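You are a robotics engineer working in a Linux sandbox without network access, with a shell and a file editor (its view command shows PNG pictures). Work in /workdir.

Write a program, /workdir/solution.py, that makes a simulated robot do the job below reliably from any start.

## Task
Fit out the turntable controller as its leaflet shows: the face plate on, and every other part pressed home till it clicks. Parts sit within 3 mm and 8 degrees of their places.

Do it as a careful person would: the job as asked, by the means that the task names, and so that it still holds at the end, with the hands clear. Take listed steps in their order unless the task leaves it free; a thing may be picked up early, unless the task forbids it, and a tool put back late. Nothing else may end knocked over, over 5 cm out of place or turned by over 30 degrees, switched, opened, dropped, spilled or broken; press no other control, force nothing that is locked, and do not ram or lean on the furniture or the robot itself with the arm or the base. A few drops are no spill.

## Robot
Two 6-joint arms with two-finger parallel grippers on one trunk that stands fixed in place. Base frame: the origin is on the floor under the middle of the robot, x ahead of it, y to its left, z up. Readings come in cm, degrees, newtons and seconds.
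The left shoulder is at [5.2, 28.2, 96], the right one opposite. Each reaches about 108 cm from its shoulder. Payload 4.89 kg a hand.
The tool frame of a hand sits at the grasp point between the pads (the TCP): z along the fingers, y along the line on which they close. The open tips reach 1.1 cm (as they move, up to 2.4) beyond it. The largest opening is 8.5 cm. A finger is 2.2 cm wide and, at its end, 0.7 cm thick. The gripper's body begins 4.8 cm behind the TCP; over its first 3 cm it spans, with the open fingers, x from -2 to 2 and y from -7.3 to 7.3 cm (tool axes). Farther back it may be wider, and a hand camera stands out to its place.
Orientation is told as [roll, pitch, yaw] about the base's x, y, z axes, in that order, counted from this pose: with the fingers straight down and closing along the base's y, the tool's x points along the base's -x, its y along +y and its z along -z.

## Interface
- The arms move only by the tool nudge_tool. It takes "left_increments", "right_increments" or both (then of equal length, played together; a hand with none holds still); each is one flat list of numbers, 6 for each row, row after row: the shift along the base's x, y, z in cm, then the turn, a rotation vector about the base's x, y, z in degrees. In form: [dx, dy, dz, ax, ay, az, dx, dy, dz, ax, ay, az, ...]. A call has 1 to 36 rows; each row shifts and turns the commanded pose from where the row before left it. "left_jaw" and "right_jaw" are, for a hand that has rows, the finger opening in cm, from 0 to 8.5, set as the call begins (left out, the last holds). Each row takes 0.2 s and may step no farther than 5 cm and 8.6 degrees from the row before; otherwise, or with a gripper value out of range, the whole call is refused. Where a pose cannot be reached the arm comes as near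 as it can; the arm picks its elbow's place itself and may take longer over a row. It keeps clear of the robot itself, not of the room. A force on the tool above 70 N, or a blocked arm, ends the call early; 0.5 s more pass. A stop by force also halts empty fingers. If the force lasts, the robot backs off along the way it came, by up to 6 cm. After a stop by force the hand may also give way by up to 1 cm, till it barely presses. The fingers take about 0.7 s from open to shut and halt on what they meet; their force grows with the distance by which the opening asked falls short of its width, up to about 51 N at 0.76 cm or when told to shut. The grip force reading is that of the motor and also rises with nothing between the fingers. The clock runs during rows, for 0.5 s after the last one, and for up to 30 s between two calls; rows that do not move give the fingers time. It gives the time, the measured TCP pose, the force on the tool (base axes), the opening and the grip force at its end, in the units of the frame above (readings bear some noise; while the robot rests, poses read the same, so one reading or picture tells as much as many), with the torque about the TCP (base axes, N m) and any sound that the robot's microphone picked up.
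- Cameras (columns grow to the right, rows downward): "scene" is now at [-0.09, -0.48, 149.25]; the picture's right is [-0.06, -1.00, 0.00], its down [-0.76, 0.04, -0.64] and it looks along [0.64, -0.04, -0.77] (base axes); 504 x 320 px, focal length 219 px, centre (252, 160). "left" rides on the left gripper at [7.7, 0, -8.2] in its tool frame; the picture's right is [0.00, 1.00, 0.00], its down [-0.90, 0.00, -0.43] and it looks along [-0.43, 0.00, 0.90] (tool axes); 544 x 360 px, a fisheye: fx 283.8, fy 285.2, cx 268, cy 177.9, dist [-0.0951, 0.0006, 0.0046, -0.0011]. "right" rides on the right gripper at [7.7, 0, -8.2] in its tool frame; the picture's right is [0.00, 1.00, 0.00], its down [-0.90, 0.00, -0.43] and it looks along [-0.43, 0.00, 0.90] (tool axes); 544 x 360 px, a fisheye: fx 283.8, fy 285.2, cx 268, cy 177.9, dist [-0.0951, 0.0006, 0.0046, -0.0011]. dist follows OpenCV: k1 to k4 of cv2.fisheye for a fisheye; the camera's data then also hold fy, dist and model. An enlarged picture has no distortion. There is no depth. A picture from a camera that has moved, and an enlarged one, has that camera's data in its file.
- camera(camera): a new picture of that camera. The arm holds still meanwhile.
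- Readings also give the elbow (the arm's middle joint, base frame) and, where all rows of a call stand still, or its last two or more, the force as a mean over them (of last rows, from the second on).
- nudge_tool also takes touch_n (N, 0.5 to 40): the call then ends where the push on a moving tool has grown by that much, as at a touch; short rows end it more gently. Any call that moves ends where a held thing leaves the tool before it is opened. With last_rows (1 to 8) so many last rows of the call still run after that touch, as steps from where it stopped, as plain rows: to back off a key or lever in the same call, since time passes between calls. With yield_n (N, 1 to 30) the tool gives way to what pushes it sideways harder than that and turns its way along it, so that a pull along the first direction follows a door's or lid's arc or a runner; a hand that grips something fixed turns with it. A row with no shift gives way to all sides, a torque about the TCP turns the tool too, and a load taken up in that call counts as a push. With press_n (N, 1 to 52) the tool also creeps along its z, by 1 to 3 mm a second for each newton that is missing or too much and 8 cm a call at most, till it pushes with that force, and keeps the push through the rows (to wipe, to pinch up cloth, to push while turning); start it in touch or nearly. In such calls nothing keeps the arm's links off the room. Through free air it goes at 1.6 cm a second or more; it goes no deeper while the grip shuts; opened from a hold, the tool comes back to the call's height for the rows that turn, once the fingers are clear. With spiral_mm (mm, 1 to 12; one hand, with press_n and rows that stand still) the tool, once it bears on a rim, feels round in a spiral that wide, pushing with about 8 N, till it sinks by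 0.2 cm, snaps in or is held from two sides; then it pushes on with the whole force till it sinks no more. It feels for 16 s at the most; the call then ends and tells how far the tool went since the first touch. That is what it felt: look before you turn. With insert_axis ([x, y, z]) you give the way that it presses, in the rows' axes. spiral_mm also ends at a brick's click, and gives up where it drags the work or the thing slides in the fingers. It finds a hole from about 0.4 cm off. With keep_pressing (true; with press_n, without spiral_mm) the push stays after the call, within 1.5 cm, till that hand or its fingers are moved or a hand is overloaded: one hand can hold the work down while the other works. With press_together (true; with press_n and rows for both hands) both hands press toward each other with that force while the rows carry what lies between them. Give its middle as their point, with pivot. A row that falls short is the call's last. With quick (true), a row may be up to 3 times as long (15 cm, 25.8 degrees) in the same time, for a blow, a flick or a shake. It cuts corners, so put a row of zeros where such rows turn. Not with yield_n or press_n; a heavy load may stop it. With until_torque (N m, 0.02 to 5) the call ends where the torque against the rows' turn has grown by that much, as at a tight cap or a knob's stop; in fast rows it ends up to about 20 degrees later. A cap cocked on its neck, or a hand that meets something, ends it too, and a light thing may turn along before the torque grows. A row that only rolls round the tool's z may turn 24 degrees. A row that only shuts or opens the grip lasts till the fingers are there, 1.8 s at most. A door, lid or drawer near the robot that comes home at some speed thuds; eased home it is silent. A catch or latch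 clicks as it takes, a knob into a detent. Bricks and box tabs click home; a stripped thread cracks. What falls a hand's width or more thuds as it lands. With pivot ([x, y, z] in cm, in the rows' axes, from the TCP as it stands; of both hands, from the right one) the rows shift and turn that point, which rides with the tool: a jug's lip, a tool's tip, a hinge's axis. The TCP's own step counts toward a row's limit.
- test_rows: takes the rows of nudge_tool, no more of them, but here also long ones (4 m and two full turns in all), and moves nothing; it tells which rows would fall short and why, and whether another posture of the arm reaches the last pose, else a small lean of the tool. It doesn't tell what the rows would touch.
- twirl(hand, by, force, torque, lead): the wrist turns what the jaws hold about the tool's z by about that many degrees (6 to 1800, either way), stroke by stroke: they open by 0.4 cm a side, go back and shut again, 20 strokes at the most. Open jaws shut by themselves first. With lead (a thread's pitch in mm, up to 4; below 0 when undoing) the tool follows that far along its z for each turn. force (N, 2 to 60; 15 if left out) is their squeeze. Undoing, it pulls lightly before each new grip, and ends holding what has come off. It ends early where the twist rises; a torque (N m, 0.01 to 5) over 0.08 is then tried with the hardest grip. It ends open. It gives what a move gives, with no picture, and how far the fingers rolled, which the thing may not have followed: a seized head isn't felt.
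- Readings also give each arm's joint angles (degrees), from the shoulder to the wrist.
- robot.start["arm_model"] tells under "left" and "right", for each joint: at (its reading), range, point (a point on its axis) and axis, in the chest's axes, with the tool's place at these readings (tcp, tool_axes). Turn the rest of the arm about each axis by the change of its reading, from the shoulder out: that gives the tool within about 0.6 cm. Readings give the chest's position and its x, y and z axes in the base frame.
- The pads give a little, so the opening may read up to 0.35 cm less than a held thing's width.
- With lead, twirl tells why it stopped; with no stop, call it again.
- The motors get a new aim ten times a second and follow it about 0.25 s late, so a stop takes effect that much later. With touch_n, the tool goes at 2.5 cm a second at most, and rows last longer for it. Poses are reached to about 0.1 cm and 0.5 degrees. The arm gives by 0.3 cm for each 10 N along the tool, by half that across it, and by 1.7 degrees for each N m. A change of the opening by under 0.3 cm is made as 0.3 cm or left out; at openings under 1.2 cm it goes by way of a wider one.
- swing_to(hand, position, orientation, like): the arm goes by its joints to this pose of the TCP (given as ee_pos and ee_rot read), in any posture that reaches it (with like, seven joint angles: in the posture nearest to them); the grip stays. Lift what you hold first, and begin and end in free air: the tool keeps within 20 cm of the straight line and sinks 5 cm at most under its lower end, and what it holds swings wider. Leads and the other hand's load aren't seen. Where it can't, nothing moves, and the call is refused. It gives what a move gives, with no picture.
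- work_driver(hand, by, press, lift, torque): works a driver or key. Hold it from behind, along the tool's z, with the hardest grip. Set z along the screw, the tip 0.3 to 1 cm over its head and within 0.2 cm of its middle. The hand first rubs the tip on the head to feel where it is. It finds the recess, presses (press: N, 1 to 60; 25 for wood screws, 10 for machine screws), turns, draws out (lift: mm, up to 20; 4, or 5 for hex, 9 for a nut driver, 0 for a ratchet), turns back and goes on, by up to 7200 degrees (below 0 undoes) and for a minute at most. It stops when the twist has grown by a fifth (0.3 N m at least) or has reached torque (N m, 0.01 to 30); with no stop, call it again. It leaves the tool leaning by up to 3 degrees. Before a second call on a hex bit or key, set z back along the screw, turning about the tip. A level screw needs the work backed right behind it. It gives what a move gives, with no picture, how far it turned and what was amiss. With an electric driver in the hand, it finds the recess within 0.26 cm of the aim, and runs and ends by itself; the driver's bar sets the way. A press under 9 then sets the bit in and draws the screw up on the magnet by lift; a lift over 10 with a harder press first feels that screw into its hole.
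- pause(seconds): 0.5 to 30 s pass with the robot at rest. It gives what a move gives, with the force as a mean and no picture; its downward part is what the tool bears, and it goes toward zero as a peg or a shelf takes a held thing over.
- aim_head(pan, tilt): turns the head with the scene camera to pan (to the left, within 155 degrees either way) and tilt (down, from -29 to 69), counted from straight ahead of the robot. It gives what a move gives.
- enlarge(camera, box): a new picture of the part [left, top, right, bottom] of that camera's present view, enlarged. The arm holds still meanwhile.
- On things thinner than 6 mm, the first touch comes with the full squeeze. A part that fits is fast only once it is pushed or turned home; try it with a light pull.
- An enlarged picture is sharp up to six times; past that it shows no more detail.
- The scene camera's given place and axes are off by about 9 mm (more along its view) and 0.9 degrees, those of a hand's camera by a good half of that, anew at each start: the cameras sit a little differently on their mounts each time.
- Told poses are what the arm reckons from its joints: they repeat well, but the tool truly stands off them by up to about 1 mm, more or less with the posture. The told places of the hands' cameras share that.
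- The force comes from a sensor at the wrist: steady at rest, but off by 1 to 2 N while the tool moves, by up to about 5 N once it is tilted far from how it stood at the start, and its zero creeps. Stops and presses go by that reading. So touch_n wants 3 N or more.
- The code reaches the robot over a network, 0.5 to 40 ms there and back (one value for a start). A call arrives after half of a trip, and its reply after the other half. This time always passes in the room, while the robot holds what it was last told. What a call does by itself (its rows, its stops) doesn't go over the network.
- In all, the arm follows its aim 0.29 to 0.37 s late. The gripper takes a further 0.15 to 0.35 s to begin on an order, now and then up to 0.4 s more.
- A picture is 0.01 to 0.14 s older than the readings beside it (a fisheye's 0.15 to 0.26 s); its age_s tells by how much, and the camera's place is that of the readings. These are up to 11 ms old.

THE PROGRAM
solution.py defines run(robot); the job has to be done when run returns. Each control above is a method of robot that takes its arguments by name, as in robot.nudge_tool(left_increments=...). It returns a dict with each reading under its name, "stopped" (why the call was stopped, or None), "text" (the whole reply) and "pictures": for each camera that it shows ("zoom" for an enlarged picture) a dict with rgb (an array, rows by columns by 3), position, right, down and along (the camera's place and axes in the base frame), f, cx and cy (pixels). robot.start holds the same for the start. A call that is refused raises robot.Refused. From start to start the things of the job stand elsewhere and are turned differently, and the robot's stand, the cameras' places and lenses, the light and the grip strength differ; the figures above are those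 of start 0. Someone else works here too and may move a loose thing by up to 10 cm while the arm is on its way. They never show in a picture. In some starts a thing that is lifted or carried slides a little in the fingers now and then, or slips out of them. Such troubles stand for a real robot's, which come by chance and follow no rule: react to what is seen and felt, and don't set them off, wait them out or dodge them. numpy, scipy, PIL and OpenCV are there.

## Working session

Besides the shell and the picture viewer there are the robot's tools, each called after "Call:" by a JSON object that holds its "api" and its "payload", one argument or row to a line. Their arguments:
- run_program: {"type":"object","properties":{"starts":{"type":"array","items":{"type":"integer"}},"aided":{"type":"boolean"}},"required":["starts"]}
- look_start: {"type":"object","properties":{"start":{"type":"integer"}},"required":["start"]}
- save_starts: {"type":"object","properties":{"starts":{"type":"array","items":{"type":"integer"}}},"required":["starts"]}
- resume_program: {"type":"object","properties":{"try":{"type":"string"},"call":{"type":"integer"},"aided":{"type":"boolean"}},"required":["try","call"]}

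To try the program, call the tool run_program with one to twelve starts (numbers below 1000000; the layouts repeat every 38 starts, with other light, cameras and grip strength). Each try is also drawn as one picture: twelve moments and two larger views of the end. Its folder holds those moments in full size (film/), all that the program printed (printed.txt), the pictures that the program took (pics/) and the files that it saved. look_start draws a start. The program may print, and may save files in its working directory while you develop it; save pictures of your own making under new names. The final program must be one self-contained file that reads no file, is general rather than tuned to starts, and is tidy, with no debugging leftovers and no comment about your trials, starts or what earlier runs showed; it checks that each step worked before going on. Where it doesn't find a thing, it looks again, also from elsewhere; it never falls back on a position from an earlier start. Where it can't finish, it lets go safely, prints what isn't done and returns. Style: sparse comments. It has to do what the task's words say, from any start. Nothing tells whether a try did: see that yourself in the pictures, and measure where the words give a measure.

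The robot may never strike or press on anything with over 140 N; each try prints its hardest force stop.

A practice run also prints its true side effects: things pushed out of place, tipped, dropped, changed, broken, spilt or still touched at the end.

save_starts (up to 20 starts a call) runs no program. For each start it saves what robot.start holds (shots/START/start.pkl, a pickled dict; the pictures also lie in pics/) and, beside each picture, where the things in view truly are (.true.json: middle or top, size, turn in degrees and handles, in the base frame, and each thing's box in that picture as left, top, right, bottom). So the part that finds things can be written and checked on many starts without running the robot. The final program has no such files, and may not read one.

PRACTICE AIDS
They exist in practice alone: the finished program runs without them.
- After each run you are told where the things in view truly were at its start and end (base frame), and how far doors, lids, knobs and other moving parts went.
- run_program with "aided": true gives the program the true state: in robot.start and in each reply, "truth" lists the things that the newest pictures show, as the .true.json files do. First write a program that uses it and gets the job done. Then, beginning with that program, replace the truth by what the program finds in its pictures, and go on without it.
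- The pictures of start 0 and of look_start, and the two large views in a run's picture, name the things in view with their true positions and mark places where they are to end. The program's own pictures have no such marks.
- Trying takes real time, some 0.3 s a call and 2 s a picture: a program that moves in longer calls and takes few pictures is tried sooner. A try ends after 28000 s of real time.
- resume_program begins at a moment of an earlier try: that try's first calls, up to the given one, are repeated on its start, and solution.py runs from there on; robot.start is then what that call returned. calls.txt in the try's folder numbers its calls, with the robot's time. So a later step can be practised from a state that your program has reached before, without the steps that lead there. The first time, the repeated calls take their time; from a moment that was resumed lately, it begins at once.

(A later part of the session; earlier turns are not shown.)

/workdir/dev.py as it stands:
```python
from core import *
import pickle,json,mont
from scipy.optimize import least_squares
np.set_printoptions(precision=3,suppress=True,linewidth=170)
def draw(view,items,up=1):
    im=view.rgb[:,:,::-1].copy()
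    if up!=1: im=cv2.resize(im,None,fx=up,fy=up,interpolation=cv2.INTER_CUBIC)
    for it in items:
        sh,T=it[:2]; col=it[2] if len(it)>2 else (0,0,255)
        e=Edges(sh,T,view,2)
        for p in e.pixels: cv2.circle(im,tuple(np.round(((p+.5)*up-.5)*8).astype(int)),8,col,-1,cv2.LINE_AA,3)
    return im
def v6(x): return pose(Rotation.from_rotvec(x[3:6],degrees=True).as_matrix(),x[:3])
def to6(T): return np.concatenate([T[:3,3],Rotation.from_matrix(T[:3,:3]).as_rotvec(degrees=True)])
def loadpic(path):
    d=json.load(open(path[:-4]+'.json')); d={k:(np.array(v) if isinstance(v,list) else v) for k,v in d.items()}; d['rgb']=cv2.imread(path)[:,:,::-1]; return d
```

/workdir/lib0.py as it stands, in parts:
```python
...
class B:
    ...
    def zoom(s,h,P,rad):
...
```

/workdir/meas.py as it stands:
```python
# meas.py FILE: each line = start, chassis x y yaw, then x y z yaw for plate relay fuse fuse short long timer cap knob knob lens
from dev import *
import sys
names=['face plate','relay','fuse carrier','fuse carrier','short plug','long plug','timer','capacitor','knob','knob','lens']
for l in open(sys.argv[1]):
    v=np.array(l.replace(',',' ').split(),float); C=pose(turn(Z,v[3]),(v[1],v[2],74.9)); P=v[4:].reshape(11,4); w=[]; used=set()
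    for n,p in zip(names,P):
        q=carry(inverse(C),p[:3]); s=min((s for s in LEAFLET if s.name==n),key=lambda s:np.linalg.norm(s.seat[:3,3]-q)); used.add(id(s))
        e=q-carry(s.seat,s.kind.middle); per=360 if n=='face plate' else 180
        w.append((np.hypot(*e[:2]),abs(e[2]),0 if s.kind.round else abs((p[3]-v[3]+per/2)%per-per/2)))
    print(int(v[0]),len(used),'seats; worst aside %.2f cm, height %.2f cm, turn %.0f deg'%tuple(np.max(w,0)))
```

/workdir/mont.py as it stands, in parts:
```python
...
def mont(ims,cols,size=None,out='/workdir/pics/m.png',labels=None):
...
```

Call:
{"api": "run_program", "payload": {
  "starts": [41045,41107,41150,41155,41198,41242,41289,41333,41376,41419,41442,41476]
}}

```text
start 41045: the program ran to its end; ended at 1101 s after 755 calls; force stops 0; side effects: none; picture: runs/052_start41045/film.png
truly, at the start (base frame, cm): controller chassis middle [74.2, -9.6, 78.0], turned -46.0 degrees; face plate middle [52.8, -3.8, 75.6], turned -46.0 degrees; orange relay middle [53.1, 5.3, 76.0], turned -23.0 degrees; fuse carrier middle [102.3, -19.2, 75.2], turned 137.0 degrees; fuse carrier middle [86.6, -34.9, 75.5], turned -62.0 degrees; short terminal plug middle [65.7, 2.8, 75.5], turned -10.0 degrees; long terminal plug middle [59.6, 2.4, 75.5], turned -26.0 degrees; timer module middle [92.9, -20.8, 75.6], turned -69.0 degrees; round capacitor middle [64.5, 15.6, 76.1], turned -168.0 degrees; fluted knob middle [80.7, -39.4, 75.7], turned -18.0 degrees; fluted knob middle [96.6, -25.3, 75.7], turned 32.0 degrees; red lamp lens middle [85.4, -29.8, 75.7], turned 29.0 degrees; purple cloth middle [73.5, 25.7, 75.6], its own corners [[66.0, 35.5, 74.1], [78.2, 30.0, 74.1], [73.7, 15.6, 74.1],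 [70.5, 16.3, 74.1]], 26% lying open; blue work board middle [72.8, -11.0, 74.4], turned -46.0 degrees
truly, at the end (base frame, cm): controller chassis middle [74.3, -9.5, 78.0], turned -47.0 degrees; face plate middle [70.9, -12.7, 79.0], turned -46.0 degrees; orange relay middle [72.5, -1.0, 79.9], turned 133.0 degrees; fuse carrier middle [79.2, -8.0, 78.9], turned -46.0 degrees; fuse carrier middle [82.3, -11.3, 78.9], turned 134.0 degrees; short terminal plug middle [69.5, -3.9, 78.9], turned -47.0 degrees; long terminal plug middle [73.1, -7.7, 78.9], turned -47.0 degrees; timer module middle [78.1, -12.9, 79.2], turned -46.0 degrees; round capacitor middle [75.9, -4.5, 79.7], turned -99.0 degrees; fluted knob middle [70.7, -12.4, 80.7], turned -4.0 degrees; fluted knob middle [66.7, -8.2, 80.7], turned 49.0 degrees; red lamp lens middle [75.3, -17.2, 80.6], turned 36.0 degrees
truly, parts that move: door lever turns from 0 (shut) to 40 (open) degrees: -0 at the start, -0 to -0 on the way, -0 at the end
All parts are fitted.

start 41107: the program ran to its end; ended at 1035 s after 682 calls; force stops 0; side effects: none; picture: runs/052_start41107/film.png
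truly, at the start (base frame, cm): controller chassis middle [84.5, -6.7, 78.0], turned 55.0 degrees; face plate middle [54.9, 0.1, 75.6], turned -16.0 degrees; orange relay middle [73.2, 16.4, 76.0], turned -15.0 degrees; fuse carrier middle [74.1, -27.1, 75.2], turned -54.0 degrees; fuse carrier middle [85.7, -33.4, 75.5], turned -21.0 degrees; short terminal plug middle [62.6, 12.7, 75.5], turned -141.0 degrees; long terminal plug middle [81.0, 9.0, 75.5], turned 0.0 degrees; timer module middle [93.8, -26.0, 75.6], turned -6.0 degrees; round capacitor middle [69.9, 2.8, 76.1], turned -5.0 degrees; fluted knob middle [88.7, -23.1, 75.7], turned 163.0 degrees; fluted knob middle [105.6, -13.8, 75.3], turned 4.0 degrees; purple cloth middle [77.1, 29.3, 75.6], its own corners [[69.6, 39.0, 74.1], [81.7, 33.5, 74.1], [77.2, 19.2, 74.1], [74.1, 19.8, 74.1]], 26% lying open
truly, at the end (base frame, cm): controller chassis middle [84.6, -6.7, 78.0], turned 55.0 degrees; face plate middle [88.3, -9.3, 79.0], turned 55.0 degrees; orange relay middle [76.5, -10.0, 79.8], turned 56.0 degrees; fuse carrier middle [84.7, 1.5, 78.9], turned 55.0 degrees; fuse carrier middle [82.1, -2.2, 78.9], turned -125.0 degrees; short terminal plug middle [79.9, -12.5, 78.9], turned -126.0 degrees; long terminal plug middle [83.0, -8.2, 78.9], turned 55.0 degrees; timer module middle [87.1, -2.4, 79.2], turned 54.0 degrees; round capacitor middle [79.3, -6.1, 79.7], turned -113.0 degrees; fluted knob middle [84.7, -14.4, 80.7], turned 165.0 degrees; fluted knob middle [88.1, -9.7, 80.7], turned 59.0 degrees; red lamp lens middle [91.9, -4.3, 80.6], turned 154.0 degrees
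All parts are fitted.

start 41150: the program ran to its end; ended at 1106 s after 762 calls; force stops 0; side effects: none; picture: runs/052_start41150/film.png
truly, at the start (base frame, cm): controller chassis middle [46.3, -40.8, 78.0], turned -88.0 degrees; face plate middle [34.1, -22.2, 75.6], turned -88.0 degrees; orange relay middle [53.4, -22.1, 76.0], turned 7.0 degrees; fuse carrier middle [33.0, -52.9, 75.5], turned -96.0 degrees; fuse carrier middle [39.2, -68.1, 75.5], turned -149.0 degrees; short terminal plug middle [34.4, -36.2, 75.5], turned 112.0 degrees; long terminal plug middle [56.0, -28.6, 75.5], turned 49.0 degrees; timer module middle [51.1, -56.3, 75.6], turned 131.0 degrees; round capacitor middle [40.0, -18.9, 76.1], turned 15.0 degrees; fluted knob middle [31.5, -64.0, 75.7], turned -18.0 degrees; fluted knob middle [29.7, -48.2, 75.7], turned -42.0 degrees; red lamp lens middle [56.4, -68.1, 75.7], turned -63.0 degrees
truly, at the end (base frame, cm): controller chassis middle [46.4, -40.8, 78.0], turned -88.0 degrees; face plate middle [41.8, -40.9, 79.0], turned -88.0 degrees; orange relay middle [50.7, -33.2, 79.8], turned -88.0 degrees; fuse carrier middle [51.1, -42.8, 78.9], turned -88.0 degrees; fuse carrier middle [51.3, -47.4, 78.9], turned -88.0 degrees; short terminal plug middle [46.5, -33.4, 78.9], turned 91.0 degrees; long terminal plug middle [46.7, -38.6, 78.9], turned -88.0 degrees; timer module middle [47.0, -45.8, 79.2], turned 92.0 degrees; round capacitor middle [50.9, -38.0, 79.8], turned -124.0 degrees; fluted knob middle [41.5, -34.8, 80.7], turned 34.0 degrees; fluted knob middle [41.8, -40.6, 80.7], turned -17.0 degrees; red lamp lens middle [42.0, -47.1, 80.6], turned -54.0 degrees
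All parts are fitted.

start 41155: the program ran to its end; ended at 1214 s after 793 calls; force stops 0; side effects: none; picture: runs/052_start41155/film.png
truly, at the start (base frame, cm): controller chassis middle [65.1, 0.0, 78.0], turned -45.0 degrees; face plate middle [43.5, 5.3, 75.6], turned -45.0 degrees; orange relay middle [54.2, 18.5, 76.0], turned 180.0 degrees; fuse carrier middle [88.0, -3.8, 75.3], turned -94.0 degrees; fuse carrier middle [73.4, -24.8, 75.5], turned 118.0 degrees; short terminal plug middle [49.8, 20.6, 75.5], turned -48.0 degrees; long terminal plug middle [69.8, 12.8, 75.5], turned -17.0 degrees; timer module middle [84.3, -11.3, 75.6], turned 161.0 degrees; round capacitor middle [56.8, 11.4, 76.1], turned -67.0 degrees; fluted knob middle [82.5, 3.0, 75.1], turned -49.0 degrees; fluted knob middle [68.8, -29.1, 75.3], turned -27.0 degrees; red lamp lens middle [65.1, -17.6, 75.7], turned 139.0 degrees; purple cloth middle [62.9, 36.4, 75.6], its own corners [[55.4, 46.1, 74.1], [67.6, 40.6, 74.1], [63.1, 26.2, 74.1], [59.9, 26.9, 74.1]], 26% lying open; blue work board middle [63.6, -1.4, 74.4], turned -45.0 degrees; controller leaflet middle [96.2, 9.7, 87.3], turned -47.0 degrees
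truly, at the end (base frame, cm): controller chassis middle [65.1, 0.0, 78.0], turned -45.0 degrees; face plate middle [61.9, -3.3, 79.0], turned -45.0 degrees; orange relay middle [63.1, 8.5, 79.8], turned 135.0 degrees; fuse carrier middle [69.9, 1.7, 78.9], turned -45.0 degrees; fuse carrier middle [73.2, -1.5, 79.0], turned 134.0 degrees; short terminal plug middle [60.2, 5.5, 78.9], turned 136.0 degrees; long terminal plug middle [63.9, 1.8, 78.9], turned -46.0 degrees; timer module middle [69.0, -3.3, 79.2], turned 135.0 degrees; round capacitor middle [66.5, 5.1, 79.7], turned -98.0 degrees; fluted knob middle [57.5, 1.1, 80.7], turned -2.0 degrees; fluted knob middle [61.6, -3.0, 80.7], turned 7.0 degrees; red lamp lens middle [66.3, -7.7, 80.6], turned 157.0 degrees
All parts are fitted.

start 41198: the program ran to its end; ended at 1091 s after 709 calls; force stops 0; side effects: none; picture: runs/052_start41198/film.png
truly, at the start (base frame, cm): controller chassis middle [76.5, -6.6, 78.0], turned -131.0 degrees; face plate middle [55.3, -1.0, 75.6], turned 133.0 degrees; orange relay middle [65.4, 5.1, 76.0], turned 67.0 degrees; fuse carrier middle [96.1, -7.7, 75.5], turned -137.0 degrees; fuse carrier middle [92.9, -16.5, 75.5], turned 140.0 degrees; short terminal plug middle [66.0, 10.6, 75.5], turned -119.0 degrees; long terminal plug middle [52.8, 12.5, 75.5], turned -133.0 degrees; timer module middle [92.7, -0.3, 75.3], turned 106.0 degrees; round capacitor middle [65.0, -1.9, 76.1], turned 18.0 degrees; fluted knob middle [85.3, -23.2, 75.7], turned 76.0 degrees; fluted knob middle [80.8, -28.0, 75.7], turned 161.0 degrees; red lamp lens middle [82.9, -34.2, 75.7], turned -160.0 degrees; purple cloth middle [73.5, 32.8, 75.6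], its own corners [[66.0, 42.5, 74.1], [78.2, 37.0, 74.1], [73.7, 22.7, 74.1], [70.5, 23.4, 74.1]], 26% lying open
truly, at the end (base frame, cm): controller chassis middle [76.6, -6.6, 78.0], turned -131.0 degrees; face plate middle [73.2, -3.6, 79.0], turned -131.0 degrees; orange relay middle [85.0, -4.1, 79.8], turned 49.0 degrees; fuse carrier middle [78.7, -11.3, 78.9], turned 48.0 degrees; fuse carrier middle [75.7, -14.8, 78.9], turned -131.0 degrees; short terminal plug middle [81.8, -1.3, 78.9], turned -130.0 degrees; long terminal plug middle [78.4, -5.2, 78.9], turned -130.0 degrees; timer module middle [73.7, -10.7, 79.2], turned 49.0 degrees; round capacitor middle [81.8, -7.7, 79.6], turned 109.0 degrees; fluted knob middle [77.2, 1.1, 80.7], turned 92.0 degrees; fluted knob middle [73.4, -3.3, 80.7], turned 176.0 degrees; red lamp lens middle [69.1, -8.3, 80.6], turned -156.0 degrees
All parts are fitted.

start 41242: the program ran to its end; ended at 979 s after 672 calls; force stops 0; side effects: none; picture: runs/052_start41242/film.png
truly, at the start (base frame, cm): controller chassis middle [73.6, -10.1, 78.0], turned -45.0 degrees; face plate middle [52.0, -5.0, 75.6], turned -45.0 degrees; orange relay middle [54.1, 0.0, 76.0], turned -52.0 degrees; fuse carrier middle [86.3, -34.8, 75.5], turned -17.0 degrees; fuse carrier middle [104.9, -21.6, 75.0], turned -45.0 degrees; short terminal plug middle [60.0, 4.8, 75.5], turned 22.0 degrees; long terminal plug middle [59.4, 9.6, 75.5], turned 84.0 degrees; timer module middle [70.4, -28.3, 75.6], turned 166.0 degrees; round capacitor middle [76.0, 3.3, 76.1], turned -174.0 degrees; fluted knob middle [94.5, -15.8, 75.7], turned 114.0 degrees; fluted knob middle [97.0, -24.1, 75.7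], turned 20.0 degrees; red lamp lens middle [82.5, -38.4, 75.7], turned 63.0 degrees; purple cloth middle [73.5, 25.7, 75.6], its own corners [[66.0, 35.5, 74.1], [78.2, 30.0, 74.1], [73.7, 15.6, 74.1], [70.5, 16.3, 74.1]], 26% lying open; blue work board middle [72.2, -11.6, 74.4], turned -45.0 degrees
truly, at the end (base frame, cm): controller chassis middle [73.8, -10.1, 78.0], turned -45.0 degrees; face plate middle [70.5, -13.3, 79.0], turned -44.0 degrees; orange relay middle [71.7, -1.6, 79.8], turned 136.0 degrees; fuse carrier middle [78.6, -8.4, 78.9], turned 134.0 degrees; fuse carrier middle [81.9, -11.7, 79.0], turned -44.0 degrees; short terminal plug middle [68.8, -4.6, 78.9], turned -46.0 degrees; long terminal plug middle [72.5, -8.3, 78.9], turned 136.0 degrees; timer module middle [77.6, -13.3, 79.2], turned 136.0 degrees; round capacitor middle [75.2, -5.0, 79.7], turned -86.0 degrees; fluted knob middle [66.1, -9.0, 80.7], turned 132.0 degrees; fluted knob middle [70.3, -13.1, 80.7], turned 23.0 degrees; red lamp lens middle [75.0, -17.7, 80.6], turned 95.0 degrees; door lever middle [71.5, 80.1, 102.1], turned to -0.0 degrees (shut 0.0, open 40.0)
truly, parts that move: door lever turns from 0 (shut) to 40 (open) degrees: -0 at the start, -0 to -0 on the way, -0 at the end
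All parts are fitted.

start 41289: the program ran to its end; ended at 1051 s after 722 calls; force stops 0; side effects: none; picture: runs/052_start41289/film.png
truly, at the start (base frame, cm): controller chassis middle [58.8, 5.8, 78.0], turned -132.0 degrees; face plate middle [41.1, 20.1, 75.6], turned -40.0 degrees; orange relay middle [67.2, 18.2, 76.0], turned -137.0 degrees; fuse carrier middle [64.3, -13.4, 75.5], turned -114.0 degrees; fuse carrier middle [92.8, -1.7, 75.0], turned -93.0 degrees; short terminal plug middle [63.3, 22.4, 75.5], turned -80.0 degrees; long terminal plug middle [47.1, 8.7, 75.5], turned -138.0 degrees; timer module middle [73.6, -14.5, 75.6], turned 19.0 degrees; round capacitor middle [57.7, 20.4, 76.1], turned 174.0 degrees; fluted knob middle [81.7, 7.2, 75.7], turned -170.0 degrees; fluted knob middle [89.0, -5.5, 75.7], turned -174.0 degrees; red lamp lens middle [69.7, -21.5, 75.7], turned 57.0 degrees; purple cloth middle [62.9, 43.4, 75.6], its own corners [[55.4, 53.1, 74.1], [67.6, 47.6, 74.1], [63.1, 33.3, 74.1], [59.9, 34.0, 74.1]], 26% lying open; controller leaflet middle [91.7, 23.4, 87.3], turned -48.0 degrees; blue work board middle [63.7, 4.7, 74.4], turned -46.0 degrees
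truly, at the end (base frame, cm): controller chassis middle [58.9, 5.7, 78.0], turned -132.0 degrees; face plate middle [55.5, 8.8, 79.0], turned -132.0 degrees; orange relay middle [67.2, 8.2, 79.8], turned -132.0 degrees; fuse carrier middle [57.8, -2.4, 78.9], turned -132.0 degrees; fuse carrier middle [60.8, 1.0, 78.9], turned -133.0 degrees; short terminal plug middle [64.1, 11.0, 78.9], turned -132.0 degrees; long terminal plug middle [60.6, 7.1, 78.9], turned -132.0 degrees; timer module middle [55.9, 1.7, 79.2], turned -131.0 degrees; round capacitor middle [64.0, 4.6, 79.7], turned -107.0 degrees; fluted knob middle [55.7, 9.1, 80.7], turned -178.0 degrees; fluted knob middle [59.6, 13.4, 80.7], turned -147.0 degrees; red lamp lens middle [51.3, 4.1, 80.6], turned 74.0 degrees; purple cloth middle [62.9, 43.4, 75.6], its own corners [[55.4, 53.1, 74.1], [67.6, 47.6, 74.1], [63.1, 33.3, 74.1], [59.9, 34.0, 74.1]], 26% lying open
The face plate slipped out of the fingers; looking for it.
All parts are fitted.

start 41333: the program ran to its end; ended at 1153 s after 736 calls; force stops 0; side effects: none; picture: runs/052_start41333/film.png
truly, at the start (base frame, cm): controller chassis middle [80.1, 1.2, 78.0], turned -39.0 degrees; face plate middle [57.3, 5.6, 75.6], turned -45.0 degrees; orange relay middle [58.4, 12.5, 76.0], turned -159.0 degrees; fuse carrier middle [91.5, -15.9, 75.5], turned 179.0 degrees; fuse carrier middle [85.2, -26.5, 75.5], turned 106.0 degrees; short terminal plug middle [81.1, 15.1, 75.5], turned -176.0 degrees; long terminal plug middle [58.0, 17.7, 75.5], turned -111.0 degrees; timer module middle [81.4, -18.0, 75.6], turned -26.0 degrees; round capacitor middle [64.1, 19.2, 76.1], turned -38.0 degrees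; fluted knob middle [96.9, -14.6, 75.7], turned -37.0 degrees; fluted knob middle [91.4, -24.3, 75.7], turned 5.0 degrees; red lamp lens middle [70.3, -19.3, 74.8], turned -65.0 degrees; purple cloth middle [77.1, 36.4, 75.6], its own corners [[69.6, 46.1, 74.1], [81.7, 40.6, 74.1], [77.2, 26.2, 74.1], [74.1, 26.9, 74.1]], 26% lying open; blue work board middle [77.4, -1.2, 74.4], turned -45.0 degrees
truly, at the end (base frame, cm): controller chassis middle [80.2, 1.2, 78.0], turned -39.0 degrees; face plate middle [77.3, -2.4, 79.0], turned -39.0 degrees; orange relay middle [77.3, 9.5, 79.8], turned 141.0 degrees; fuse carrier middle [84.7, 3.4, 79.0], turned 141.0 degrees; fuse carrier middle [88.3, 0.5, 78.9], turned -39.0 degrees; short terminal plug middle [74.7, 6.2, 78.9], turned 141.0 degrees; long terminal plug middle [78.7, 2.9, 78.9], turned 141.0 degrees; timer module middle [84.3, -1.6, 79.3], turned 141.0 degrees; round capacitor middle [81.1, 6.5, 79.7], turned -118.0 degrees; fluted knob middle [77.0, -2.1, 80.7], turned -28.0 degrees; fluted knob middle [72.5, 1.6, 80.7], turned 24.0 degrees; red lamp lens middle [82.1, -6.2, 80.6], turned 24.0 degrees
All parts are fitted.

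start 41376: the program ran to its end; ended at 997 s after 653 calls; force stops 0; side effects: none; picture: runs/052_start41376/film.png
truly, at the start (base frame, cm): controller chassis middle [44.8, -42.2, 78.0], turned -91.0 degrees; face plate middle [33.6, -23.0, 75.6], turned -91.0 degrees; orange relay middle [33.0, -36.9, 76.0], turned 101.0 degrees; fuse carrier middle [39.8, -62.6, 75.5], turned 120.0 degrees; fuse carrier middle [36.9, -68.1, 75.5], turned 70.0 degrees; short terminal plug middle [41.4, -14.3, 75.5], turned 162.0 degrees; long terminal plug middle [52.8, -22.7, 75.5], turned 148.0 degrees; timer module middle [28.7, -56.6, 75.6], turned 77.0 degrees; round capacitor middle [57.6, -32.2, 76.1], turned -67.0 degrees; fluted knob middle [43.4, -57.1, 75.7], turned -35.0 degrees; fluted knob middle [49.9, -60.5, 75.7], turned 88.0 degrees; red lamp lens middle [55.9, -68.1, 75.7], turned 37.0 degrees; controller leaflet middle [75.1, -48.9, 87.3], turned -97.0 degrees; purple cloth middle [70.2, -13.8, 75.6], its own corners [[71.8, -1.6, 74.1], [76.5, -14.1, 74.1], [63.2, -21.0, 74.1], [61.4, -18.3, 74.1]], 26% lying open; blue work board middle [42.8, -42.1, 74.4], turned -91.0 degrees
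truly, at the end (base frame, cm): controller chassis middle [44.8, -42.2, 78.0], turned -91.0 degrees; face plate middle [40.2, -42.2, 79.0], turned -91.0 degrees; orange relay middle [49.6, -34.9, 79.8], turned 88.0 degrees; fuse carrier middle [49.4, -44.5, 78.9], turned 90.0 degrees; fuse carrier middle [49.3, -49.0, 79.0], turned 90.0 degrees; short terminal plug middle [45.4, -34.8, 78.9], turned -90.0 degrees; long terminal plug middle [45.3, -40.0, 78.9], turned -91.0 degrees; timer module middle [45.2, -47.2, 79.2], turned 90.0 degrees; round capacitor middle [49.5, -39.7, 79.7], turned 100.0 degrees; fluted knob middle [40.2, -41.7, 80.7], turned -26.0 degrees; fluted knob middle [40.3, -35.9, 80.7], turned 118.0 degrees; red lamp lens middle [40.1, -48.3, 80.6], turned 52.0 degrees
The short plug slipped out of the fingers; looking for it.
All parts are fitted.

start 41419: the program ran to its end; ended at 1197 s after 782 calls; force stops 0; side effects: none; picture: runs/052_start41419/film.png
truly, at the start (base frame, cm): controller chassis middle [69.4, 8.9, 78.0], turned -45.0 degrees; face plate middle [47.8, 14.1, 75.6], turned -45.0 degrees; orange relay middle [56.9, 15.7, 76.0], turned -126.0 degrees; fuse carrier middle [83.0, 0.0, 75.5], turned -105.0 degrees; fuse carrier middle [86.5, -7.7, 75.5], turned -163.0 degrees; short terminal plug middle [59.1, 24.0, 75.5], turned 175.0 degrees; long terminal plug middle [61.7, 27.1, 75.5], turned -6.0 degrees; timer module middle [95.7, 0.9, 75.6], turned -167.0 degrees; round capacitor middle [49.3, 26.9, 76.1], turned 159.0 degrees; fluted knob middle [79.5, -13.8, 75.7], turned 68.0 degrees; fluted knob middle [89.1, 5.0, 75.7], turned 42.0 degrees; red lamp lens middle [81.0, -6.9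, 75.7], turned 40.0 degrees; purple cloth middle [66.5, 47.0, 75.6], its own corners [[59.0, 56.7, 74.1], [71.1, 51.2, 74.1], [66.6, 36.8, 74.1], [63.5, 37.5, 74.1]], 26% lying open; blue work board middle [68.0, 7.5, 74.4], turned -45.0 degrees
truly, at the end (base frame, cm): controller chassis middle [69.3, 8.7, 78.0], turned -44.0 degrees; face plate middle [66.1, 5.3, 79.0], turned -44.0 degrees; orange relay middle [67.2, 17.2, 79.8], turned 136.0 degrees; fuse carrier middle [74.0, 10.4, 78.9], turned 136.0 degrees; fuse carrier middle [77.4, 7.3, 78.9], turned 136.0 degrees; short terminal plug middle [64.2, 14.1, 78.9], turned 136.0 degrees; long terminal plug middle [68.0, 10.5, 78.9], turned -44.0 degrees; timer module middle [73.1, 5.4, 79.2], turned 136.0 degrees; round capacitor middle [70.6, 13.8, 79.7], turned -153.0 degrees; fluted knob middle [61.6, 9.7, 80.7], turned 92.0 degrees; fluted knob middle [65.8, 5.6, 80.7], turned 38.0 degrees; red lamp lens middle [70.5, 1.0, 80.6], turned 40.0 degrees; purple cloth middle [66.5, 47.0, 75.6], its own corners [[59.0, 56.7, 74.1], [71.1, 51.2, 74.1], [66.6, 36.8, 74.1], [63.5, 37.5, 74.1]], 26% lying open
The fuse carrier was not gripped; looking for it again.
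All parts are fitted.

start 41442: the program ran to its end; ended at 988 s after 668 calls; force stops 0; side effects: none; picture: runs/052_start41442/film.png
truly, at the start (base frame, cm): controller chassis middle [64.0, 6.6, 78.0], turned -47.0 degrees; face plate middle [42.6, 12.6, 75.6], turned -47.0 degrees; orange relay middle [66.3, 22.8, 76.0], turned -82.0 degrees; fuse carrier middle [67.0, -14.3, 75.5], turned 43.0 degrees; fuse carrier middle [60.8, -10.6, 75.5], turned 31.0 degrees; short terminal plug middle [47.8, 26.0, 75.5], turned -6.0 degrees; long terminal plug middle [43.8, 19.6, 75.5], turned 115.0 degrees; timer module middle [76.3, -2.8, 75.6], turned -46.0 degrees; round capacitor middle [59.4, 25.4, 76.1], turned -115.0 degrees; fluted knob middle [74.2, -16.2, 75.7], turned 69.0 degrees; fluted knob middle [70.5, -19.5, 75.7], turned -83.0 degrees; red lamp lens middle [83.8, -9.3, 75.7], turned -55.0 degrees; blue work board middle [62.6, 5.2, 74.4], turned -47.0 degrees; purple cloth middle [62.9, 43.4, 75.6], its own corners [[55.4, 53.1, 74.1], [67.6, 47.6, 74.1], [63.1, 33.3, 74.1], [59.9, 34.0, 74.1]], 26% lying open; controller leaflet middle [92.1, 22.6, 87.3], turned -49.0 degrees
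truly, at the end (base frame, cm): controller chassis middle [64.1, 6.6, 78.0], turned -47.0 degrees; face plate middle [60.8, 3.5, 79.0], turned -47.0 degrees; orange relay middle [62.4, 15.2, 79.8], turned -47.0 degrees; fuse carrier middle [68.9, 8.2, 78.9], turned 133.0 degrees; fuse carrier middle [72.1, 4.8, 78.9], turned 134.0 degrees; short terminal plug middle [59.3, 12.3, 78.9], turned 133.0 degrees; long terminal plug middle [62.9, 8.5, 78.9], turned 134.0 degrees; timer module middle [67.8, 3.2, 79.2], turned -47.0 degrees; round capacitor middle [65.7, 11.7, 79.7], turned -102.0 degrees; fluted knob middle [56.5, 8.0, 80.7], turned 76.0 degrees; fluted knob middle [60.5, 3.8, 80.7], turned -71.0 degrees; red lamp lens middle [65.0, -1.1, 80.6], turned -47.0 degrees; purple cloth middle [62.9, 43.4, 75.6], its own corners [[55.4, 53.1, 74.1], [67.6, 47.6, 74.1], [63.1, 33.3, 74.1], [59.9, 34.0, 74.1]], 26% lying open
The fuse carrier was not gripped; looking for it again.
All parts are fitted.

start 41476: the program ran to its end; ended at 1088 s after 725 calls; force stops 0; side effects: none; picture: runs/052_start41476/film.png
truly, at the start (base frame, cm): controller chassis middle [75.0, -5.0, 78.0], turned -46.0 degrees; face plate middle [51.5, 3.7, 75.6], turned 126.0 degrees; orange relay middle [65.3, 6.8, 76.0], turned -139.0 degrees; fuse carrier middle [73.1, -25.0, 75.5], turned -21.0 degrees; fuse carrier middle [90.2, -2.9, 75.5], turned 179.0 degrees; short terminal plug middle [56.8, 8.4, 75.5], turned 56.0 degrees; long terminal plug middle [60.7, 3.1, 75.5], turned 132.0 degrees; timer module middle [90.8, -16.4, 75.6], turned -6.0 degrees; round capacitor middle [58.3, 15.1, 76.1], turned -55.0 degrees; fluted knob middle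 [95.3, -23.0, 75.7], turned 44.0 degrees; fluted knob middle [72.3, -18.6, 75.7], turned -44.0 degrees; red lamp lens middle [75.7, -21.9, 75.7], turned 75.0 degrees; blue work board middle [73.6, -6.3, 74.4], turned -46.0 degrees; purple cloth middle [73.5, 32.8, 75.6], its own corners [[66.0, 42.5, 74.1], [78.2, 37.0, 74.1], [73.7, 22.7, 74.1], [70.5, 23.4, 74.1]], 26% lying open
truly, at the end (base frame, cm): controller chassis middle [75.1, -4.9, 78.0], turned -46.0 degrees; face plate middle [71.8, -8.1, 79.0], turned -46.0 degrees; orange relay middle [73.3, 3.6, 79.8], turned 134.0 degrees; fuse carrier middle [83.1, -6.7, 78.9], turned -46.0 degrees; fuse carrier middle [79.9, -3.3, 78.9], turned -46.0 degrees; short terminal plug middle [70.3, 0.7, 78.9], turned -46.0 degrees; long terminal plug middle [73.9, -3.1, 78.9], turned 134.0 degrees; timer module middle [78.8, -8.3, 79.2], turned 134.0 degrees; round capacitor middle [76.6, 0.1, 79.7], turned 126.0 degrees; fluted knob middle [67.5, -3.6, 80.7], turned 58.0 degrees; fluted knob middle [71.5, -7.8, 80.7], turned -31.0 degrees; red lamp lens middle [76.1, -12.6, 80.6], turned 82.0 degrees
The capacitor slipped out of the fingers; looking for it.
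The knob was not gripped; looking for it again.
All parts are fitted.
```

```bash
cd /workdir && cat > e052.txt <<'E'
41045 74.3 -9.5 -47  70.9 -12.7 79.0 -46  72.5 -1.0 79.9 133  79.2 -8.0 78.9 -46  82.3 -11.3 78.9 134  69.5 -3.9 78.9 -47  73.1 -7.7 78.9 -47  78.1 -12.9 79.2 -46  75.9 -4.5 79.7 -99  70.7 -12.4 80.7 -4  66.7 -8.2 80.7 49  75.3 -17.2 80.6 36
41107 84.6 -6.7 55  88.3 -9.3 79.0 55  76.5 -10.0 79.8 56  84.7 1.5 78.9 55  82.1 -2.2 78.9 -125  79.9 -12.5 78.9 -126  83.0 -8.2 78.9 55  87.1 -2.4 79.2 54  79.3 -6.1 79.7 -113  84.7 -14.4 80.7 165  88.1 -9.7 80.7 59  91.9 -4.3 80.6 154
41150 46.4 -40.8 -88  41.8 -40.9 79.0 -88  50.7 -33.2 79.8 -88  51.1 -42.8 78.9 -88  51.3 -47.4 78.9 -88  46.5 -33.4 78.9 91  46.7 -38.6 78.9 -88  47.0 -45.8 79.2 92  50.9 -38.0 79.8 -124  41.5 -34.8 80.7 34  41.8 -40.6 80.7 -17  42.0 -47.1 80.6 -54
41155 65.1 0.0 -45  61.9 -3.3 79.0 -45  63.1 8.5 79.8 135  69.9 1.7 78.9 -45  73.2 -1.5 79.0 134  60.2 5.5 78.9 136  63.9 1.8 78.9 -46  69.0 -3.3 79.2 135  66.5 5.1 79.7 -98  57.5 1.1 80.7 -2  61.6 -3.0 80.7 7  66.3 -7.7 80.6 157
41198 76.6 -6.6 -131  73.2 -3.6 79.0 -131  85.0 -4.1 79.8 49  78.7 -11.3 78.9 48  75.7 -14.8 78.9 -131  81.8 -1.3 78.9 -130  78.4 -5.2 78.9 -130  73.7 -10.7 79.2 49  81.8 -7.7 79.6 109  77.2 1.1 80.7 92  73.4 -3.3 80.7 176  69.1 -8.3 80.6 -156
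41242 73.8 -10.1 -45  70.5 -13.3 79.0 -44  71.7 -1.6 79.8 136  78.6 -8.4 78.9 134  81.9 -11.7 79.0 -44  68.8 -4.6 78.9 -46  72.5 -8.3 78.9 136  77.6 -13.3 79.2 136  75.2 -5.0 79.7 -86  66.1 -9.0 80.7 132  70.3 -13.1 80.7 23  75.0 -17.7 80.6 95
41289 58.9 5.7 -132  55.5 8.8 79.0 -132  67.2 8.2 79.8 -132  57.8 -2.4 78.9 -132  60.8 1.0 78.9 -133  64.1 11.0 78.9 -132  60.6 7.1 78.9 -132  55.9 1.7 79.2 -131  64.0 4.6 79.7 -107  55.7 9.1 80.7 -178  59.6 13.4 80.7 -147  51.3 4.1 80.6 74
41333 80.2 1.2 -39  77.3 -2.4 79.0 -39  77.3 9.5 79.8 141  84.7 3.4 79.0 141  88.3 0.5 78.9 -39  74.7 6.2 78.9 141  78.7 2.9 78.9 141  84.3 -1.6 79.3 141  81.1 6.5 79.7 -118  77.0 -2.1 80.7 -28  72.5 1.6 80.7 24  82.1 -6.2 80.6 24
41376 44.8 -42.2 -91  40.2 -42.2 79.0 -91  49.6 -34.9 79.8 88  49.4 -44.5 78.9 90  49.3 -49.0 79.0 90  45.4 -34.8 78.9 -90  45.3 -40.0 78.9 -91  45.2 -47.2 79.2 90  49.5 -39.7 79.7 100  40.2 -41.7 80.7 -26  40.3 -35.9 80.7 118  40.1 -48.3 80.6 52
41419 69.3 8.7 -44  66.1 5.3 79.0 -44  67.2 17.2 79.8 136  74.0 10.4 78.9 136  77.4 7.3 78.9 136  64.2 14.1 78.9 136  68.0 10.5 78.9 -44  73.1 5.4 79.2 136  70.6 13.8 79.7 -153  61.6 9.7 80.7 92  65.8 5.6 80.7 38  70.5 1.0 80.6 40
41442 64.1 6.6 -47  60.8 3.5 79.0 -47  62.4 15.2 79.8 -47  68.9 8.2 78.9 133  72.1 4.8 78.9 134  59.3 12.3 78.9 133  62.9 8.5 78.9 134  67.8 3.2 79.2 -47  65.7 11.7 79.7 -102  56.5 8.0 80.7 76  60.5 3.8 80.7 -71  65.0 -1.1 80.6 -47
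41476 75.1 -4.9 -46  71.8 -8.1 79.0 -46  73.3 3.6 79.8 134  83.1 -6.7 78.9 -46  79.9 -3.3 78.9 -46  70.3 0.7 78.9 -46  73.9 -3.1 78.9 134  78.8 -8.3 79.2 134  76.6 0.1 79.7 126  67.5 -3.6 80.7 58  71.5 -7.8 80.7 -31  76.1 -12.6 80.6 82
E
python3 meas.py e052.txt; cmp solution.py solution_052.py && echo "solution.py is the tested build"
grep -n -E "open\(|pickle|truth|import " solution.py; grep -c "#" solution.py
python3 - <<'E'
import glob,os,cv2,mont
ims=[];L=[]
for d in sorted(glob.glob('runs/052_start*')):
    fs=sorted((f for f in glob.glob(d+'/pics/*zoom.png')),key=lambda f:int(os.path.basename(f).split('_')[0]))
    ims.append(cv2.imread(fs[-3])); L.append(d[-5:])
mont.mont(ims,4,(340,340),labels=L)
E
```

```text
41045 11 seats; worst aside 0.14 cm, height 0.10 cm, turn 1 deg
41107 11 seats; worst aside 0.15 cm, height 0.05 cm, turn 1 deg
41150 11 seats; worst aside 0.09 cm, height 0.15 cm, turn 1 deg
41155 11 seats; worst aside 0.09 cm, height 0.10 cm, turn 1 deg
41198 11 seats; worst aside 0.10 cm, height 0.05 cm, turn 1 deg
41242 11 seats; worst aside 0.12 cm, height 0.10 cm, turn 1 deg
41289 11 seats; worst aside 0.11 cm, height 0.05 cm, turn 1 deg
41333 11 seats; worst aside 0.11 cm, height 0.10 cm, turn 0 deg
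41376 11 seats; worst aside 0.09 cm, height 0.10 cm, turn 1 deg
41419 11 seats; worst aside 0.14 cm, height 0.05 cm, turn 0 deg
41442 11 seats; worst aside 0.10 cm, height 0.05 cm, turn 1 deg
41476 11 seats; worst aside 0.11 cm, height 0.05 cm, turn 0 deg
solution.py is the tested build
2:import copy
3:import heapq
4:import itertools
5:import re
7:import cv2
8:import numpy as np
9:from scipy.optimize import least_squares
10:from scipy.spatial.transform import Rotation
19
```

View /workdir/pics/m.png

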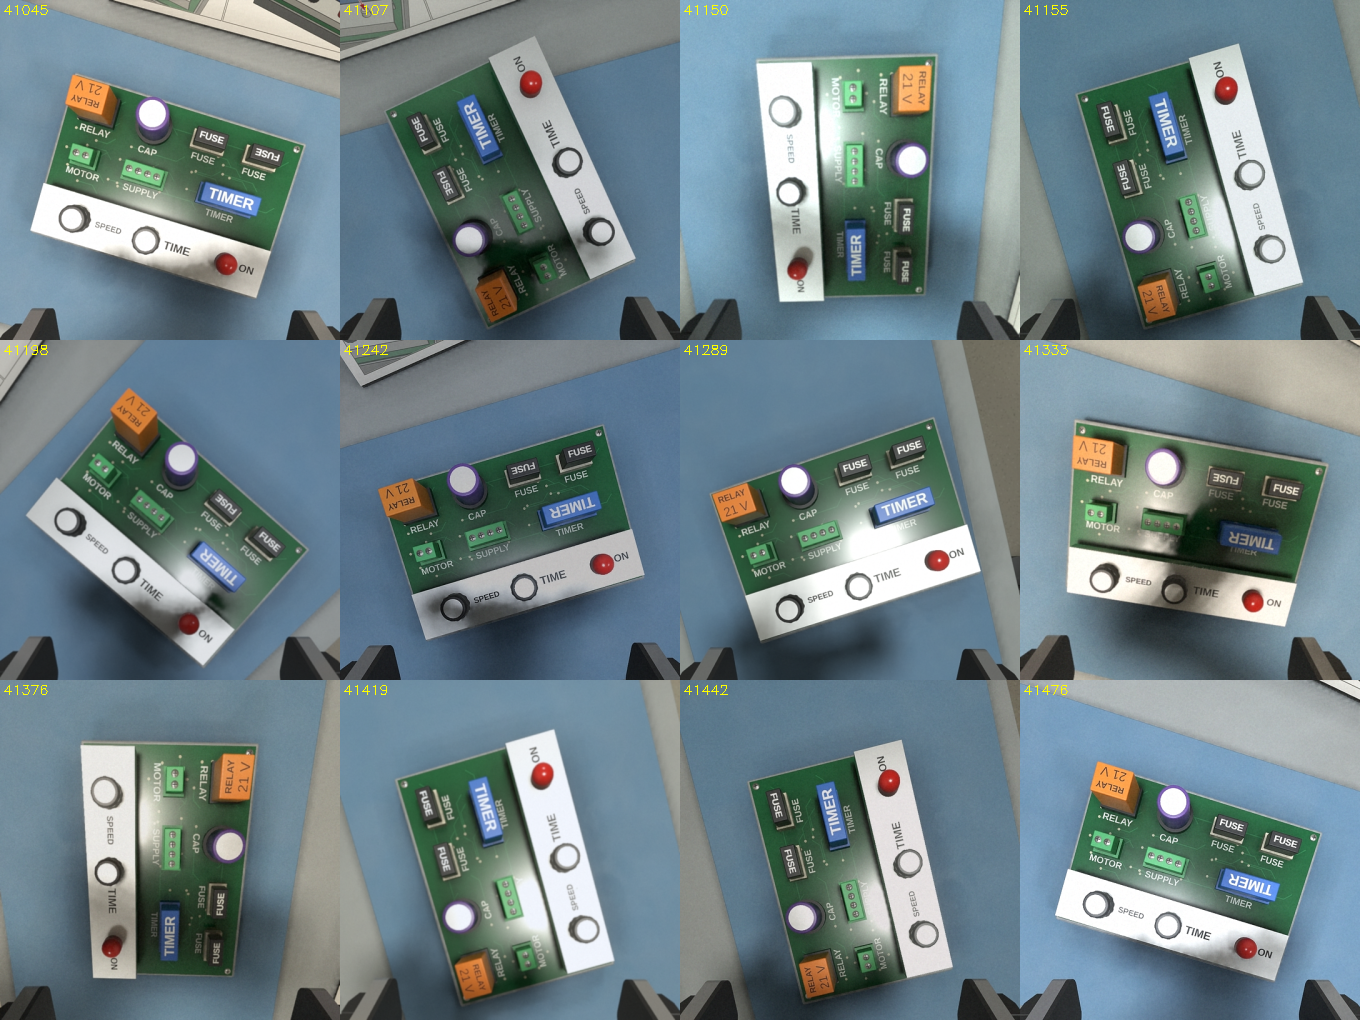

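```bash
cd /workdir && cmp solution.py solution_052.py && echo identical && python3 -m py_compile solution.py && echo compiles && wc -l solution.py && grep -nE "open\(|pickle|np\.load|imread|truth|imwrite" solution.py | head; echo ---; tail -40 e052.txt
```

```text
identical
compiles
2292 solution.py
---
41045 74.3 -9.5 -47  70.9 -12.7 79.0 -46  72.5 -1.0 79.9 133  79.2 -8.0 78.9 -46  82.3 -11.3 78.9 134  69.5 -3.9 78.9 -47  73.1 -7.7 78.9 -47  78.1 -12.9 79.2 -46  75.9 -4.5 79.7 -99  70.7 -12.4 80.7 -4  66.7 -8.2 80.7 49  75.3 -17.2 80.6 36
41107 84.6 -6.7 55  88.3 -9.3 79.0 55  76.5 -10.0 79.8 56  84.7 1.5 78.9 55  82.1 -2.2 78.9 -125  79.9 -12.5 78.9 -126  83.0 -8.2 78.9 55  87.1 -2.4 79.2 54  79.3 -6.1 79.7 -113  84.7 -14.4 80.7 165  88.1 -9.7 80.7 59  91.9 -4.3 80.6 154
41150 46.4 -40.8 -88  41.8 -40.9 79.0 -88  50.7 -33.2 79.8 -88  51.1 -42.8 78.9 -88  51.3 -47.4 78.9 -88  46.5 -33.4 78.9 91  46.7 -38.6 78.9 -88  47.0 -45.8 79.2 92  50.9 -38.0 79.8 -124  41.5 -34.8 80.7 34  41.8 -40.6 80.7 -17  42.0 -47.1 80.6 -54
41155 65.1 0.0 -45  61.9 -3.3 79.0 -45  63.1 8.5 79.8 135  69.9 1.7 78.9 -45  73.2 -1.5 79.0 134  60.2 5.5 78.9 136  63.9 1.8 78.9 -46  69.0 -3.3 79.2 135  66.5 5.1 79.7 -98  57.5 1.1 80.7 -2  61.6 -3.0 80.7 7  66.3 -7.7 80.6 157
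41198 76.6 -6.6 -131  73.2 -3.6 79.0 -131  85.0 -4.1 79.8 49  78.7 -11.3 78.9 48  75.7 -14.8 78.9 -131  81.8 -1.3 78.9 -130  78.4 -5.2 78.9 -130  73.7 -10.7 79.2 49  81.8 -7.7 79.6 109  77.2 1.1 80.7 92  73.4 -3.3 80.7 176  69.1 -8.3 80.6 -156
41242 73.8 -10.1 -45  70.5 -13.3 79.0 -44  71.7 -1.6 79.8 136  78.6 -8.4 78.9 134  81.9 -11.7 79.0 -44  68.8 -4.6 78.9 -46  72.5 -8.3 78.9 136  77.6 -13.3 79.2 136  75.2 -5.0 79.7 -86  66.1 -9.0 80.7 132  70.3 -13.1 80.7 23  75.0 -17.7 80.6 95
41289 58.9 5.7 -132  55.5 8.8 79.0 -132  67.2 8.2 79.8 -132  57.8 -2.4 78.9 -132  60.8 1.0 78.9 -133  64.1 11.0 78.9 -132  60.6 7.1 78.9 -132  55.9 1.7 79.2 -131  64.0 4.6 79.7 -107  55.7 9.1 80.7 -178  59.6 13.4 80.7 -147  51.3 4.1 80.6 74
41333 80.2 1.2 -39  77.3 -2.4 79.0 -39  77.3 9.5 79.8 141  84.7 3.4 79.0 141  88.3 0.5 78.9 -39  74.7 6.2 78.9 141  78.7 2.9 78.9 141  84.3 -1.6 79.3 141  81.1 6.5 79.7 -118  77.0 -2.1 80.7 -28  72.5 1.6 80.7 24  82.1 -6.2 80.6 24
41376 44.8 -42.2 -91  40.2 -42.2 79.0 -91  49.6 -34.9 79.8 88  49.4 -44.5 78.9 90  49.3 -49.0 79.0 90  45.4 -34.8 78.9 -90  45.3 -40.0 78.9 -91  45.2 -47.2 79.2 90  49.5 -39.7 79.7 100  40.2 -41.7 80.7 -26  40.3 -35.9 80.7 118  40.1 -48.3 80.6 52
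41419 69.3 8.7 -44  66.1 5.3 79.0 -44  67.2 17.2 79.8 136  74.0 10.4 78.9 136  77.4 7.3 78.9 136  64.2 14.1 78.9 136  68.0 10.5 78.9 -44  73.1 5.4 79.2 136  70.6 13.8 79.7 -153  61.6 9.7 80.7 92  65.8 5.6 80.7 38  70.5 1.0 80.6 40
41442 64.1 6.6 -47  60.8 3.5 79.0 -47  62.4 15.2 79.8 -47  68.9 8.2 78.9 133  72.1 4.8 78.9 134  59.3 12.3 78.9 133  62.9 8.5 78.9 134  67.8 3.2 79.2 -47  65.7 11.7 79.7 -102  56.5 8.0 80.7 76  60.5 3.8 80.7 -71  65.0 -1.1 80.6 -47
41476 75.1 -4.9 -46  71.8 -8.1 79.0 -46  73.3 3.6 79.8 134  83.1 -6.7 78.9 -46  79.9 -3.3 78.9 -46  70.3 0.7 78.9 -46  73.9 -3.1 78.9 134  78.8 -8.3 79.2 134  76.6 0.1 79.7 126  67.5 -3.6 80.7 58  71.5 -7.8 80.7 -31  76.1 -12.6 80.6 82
```

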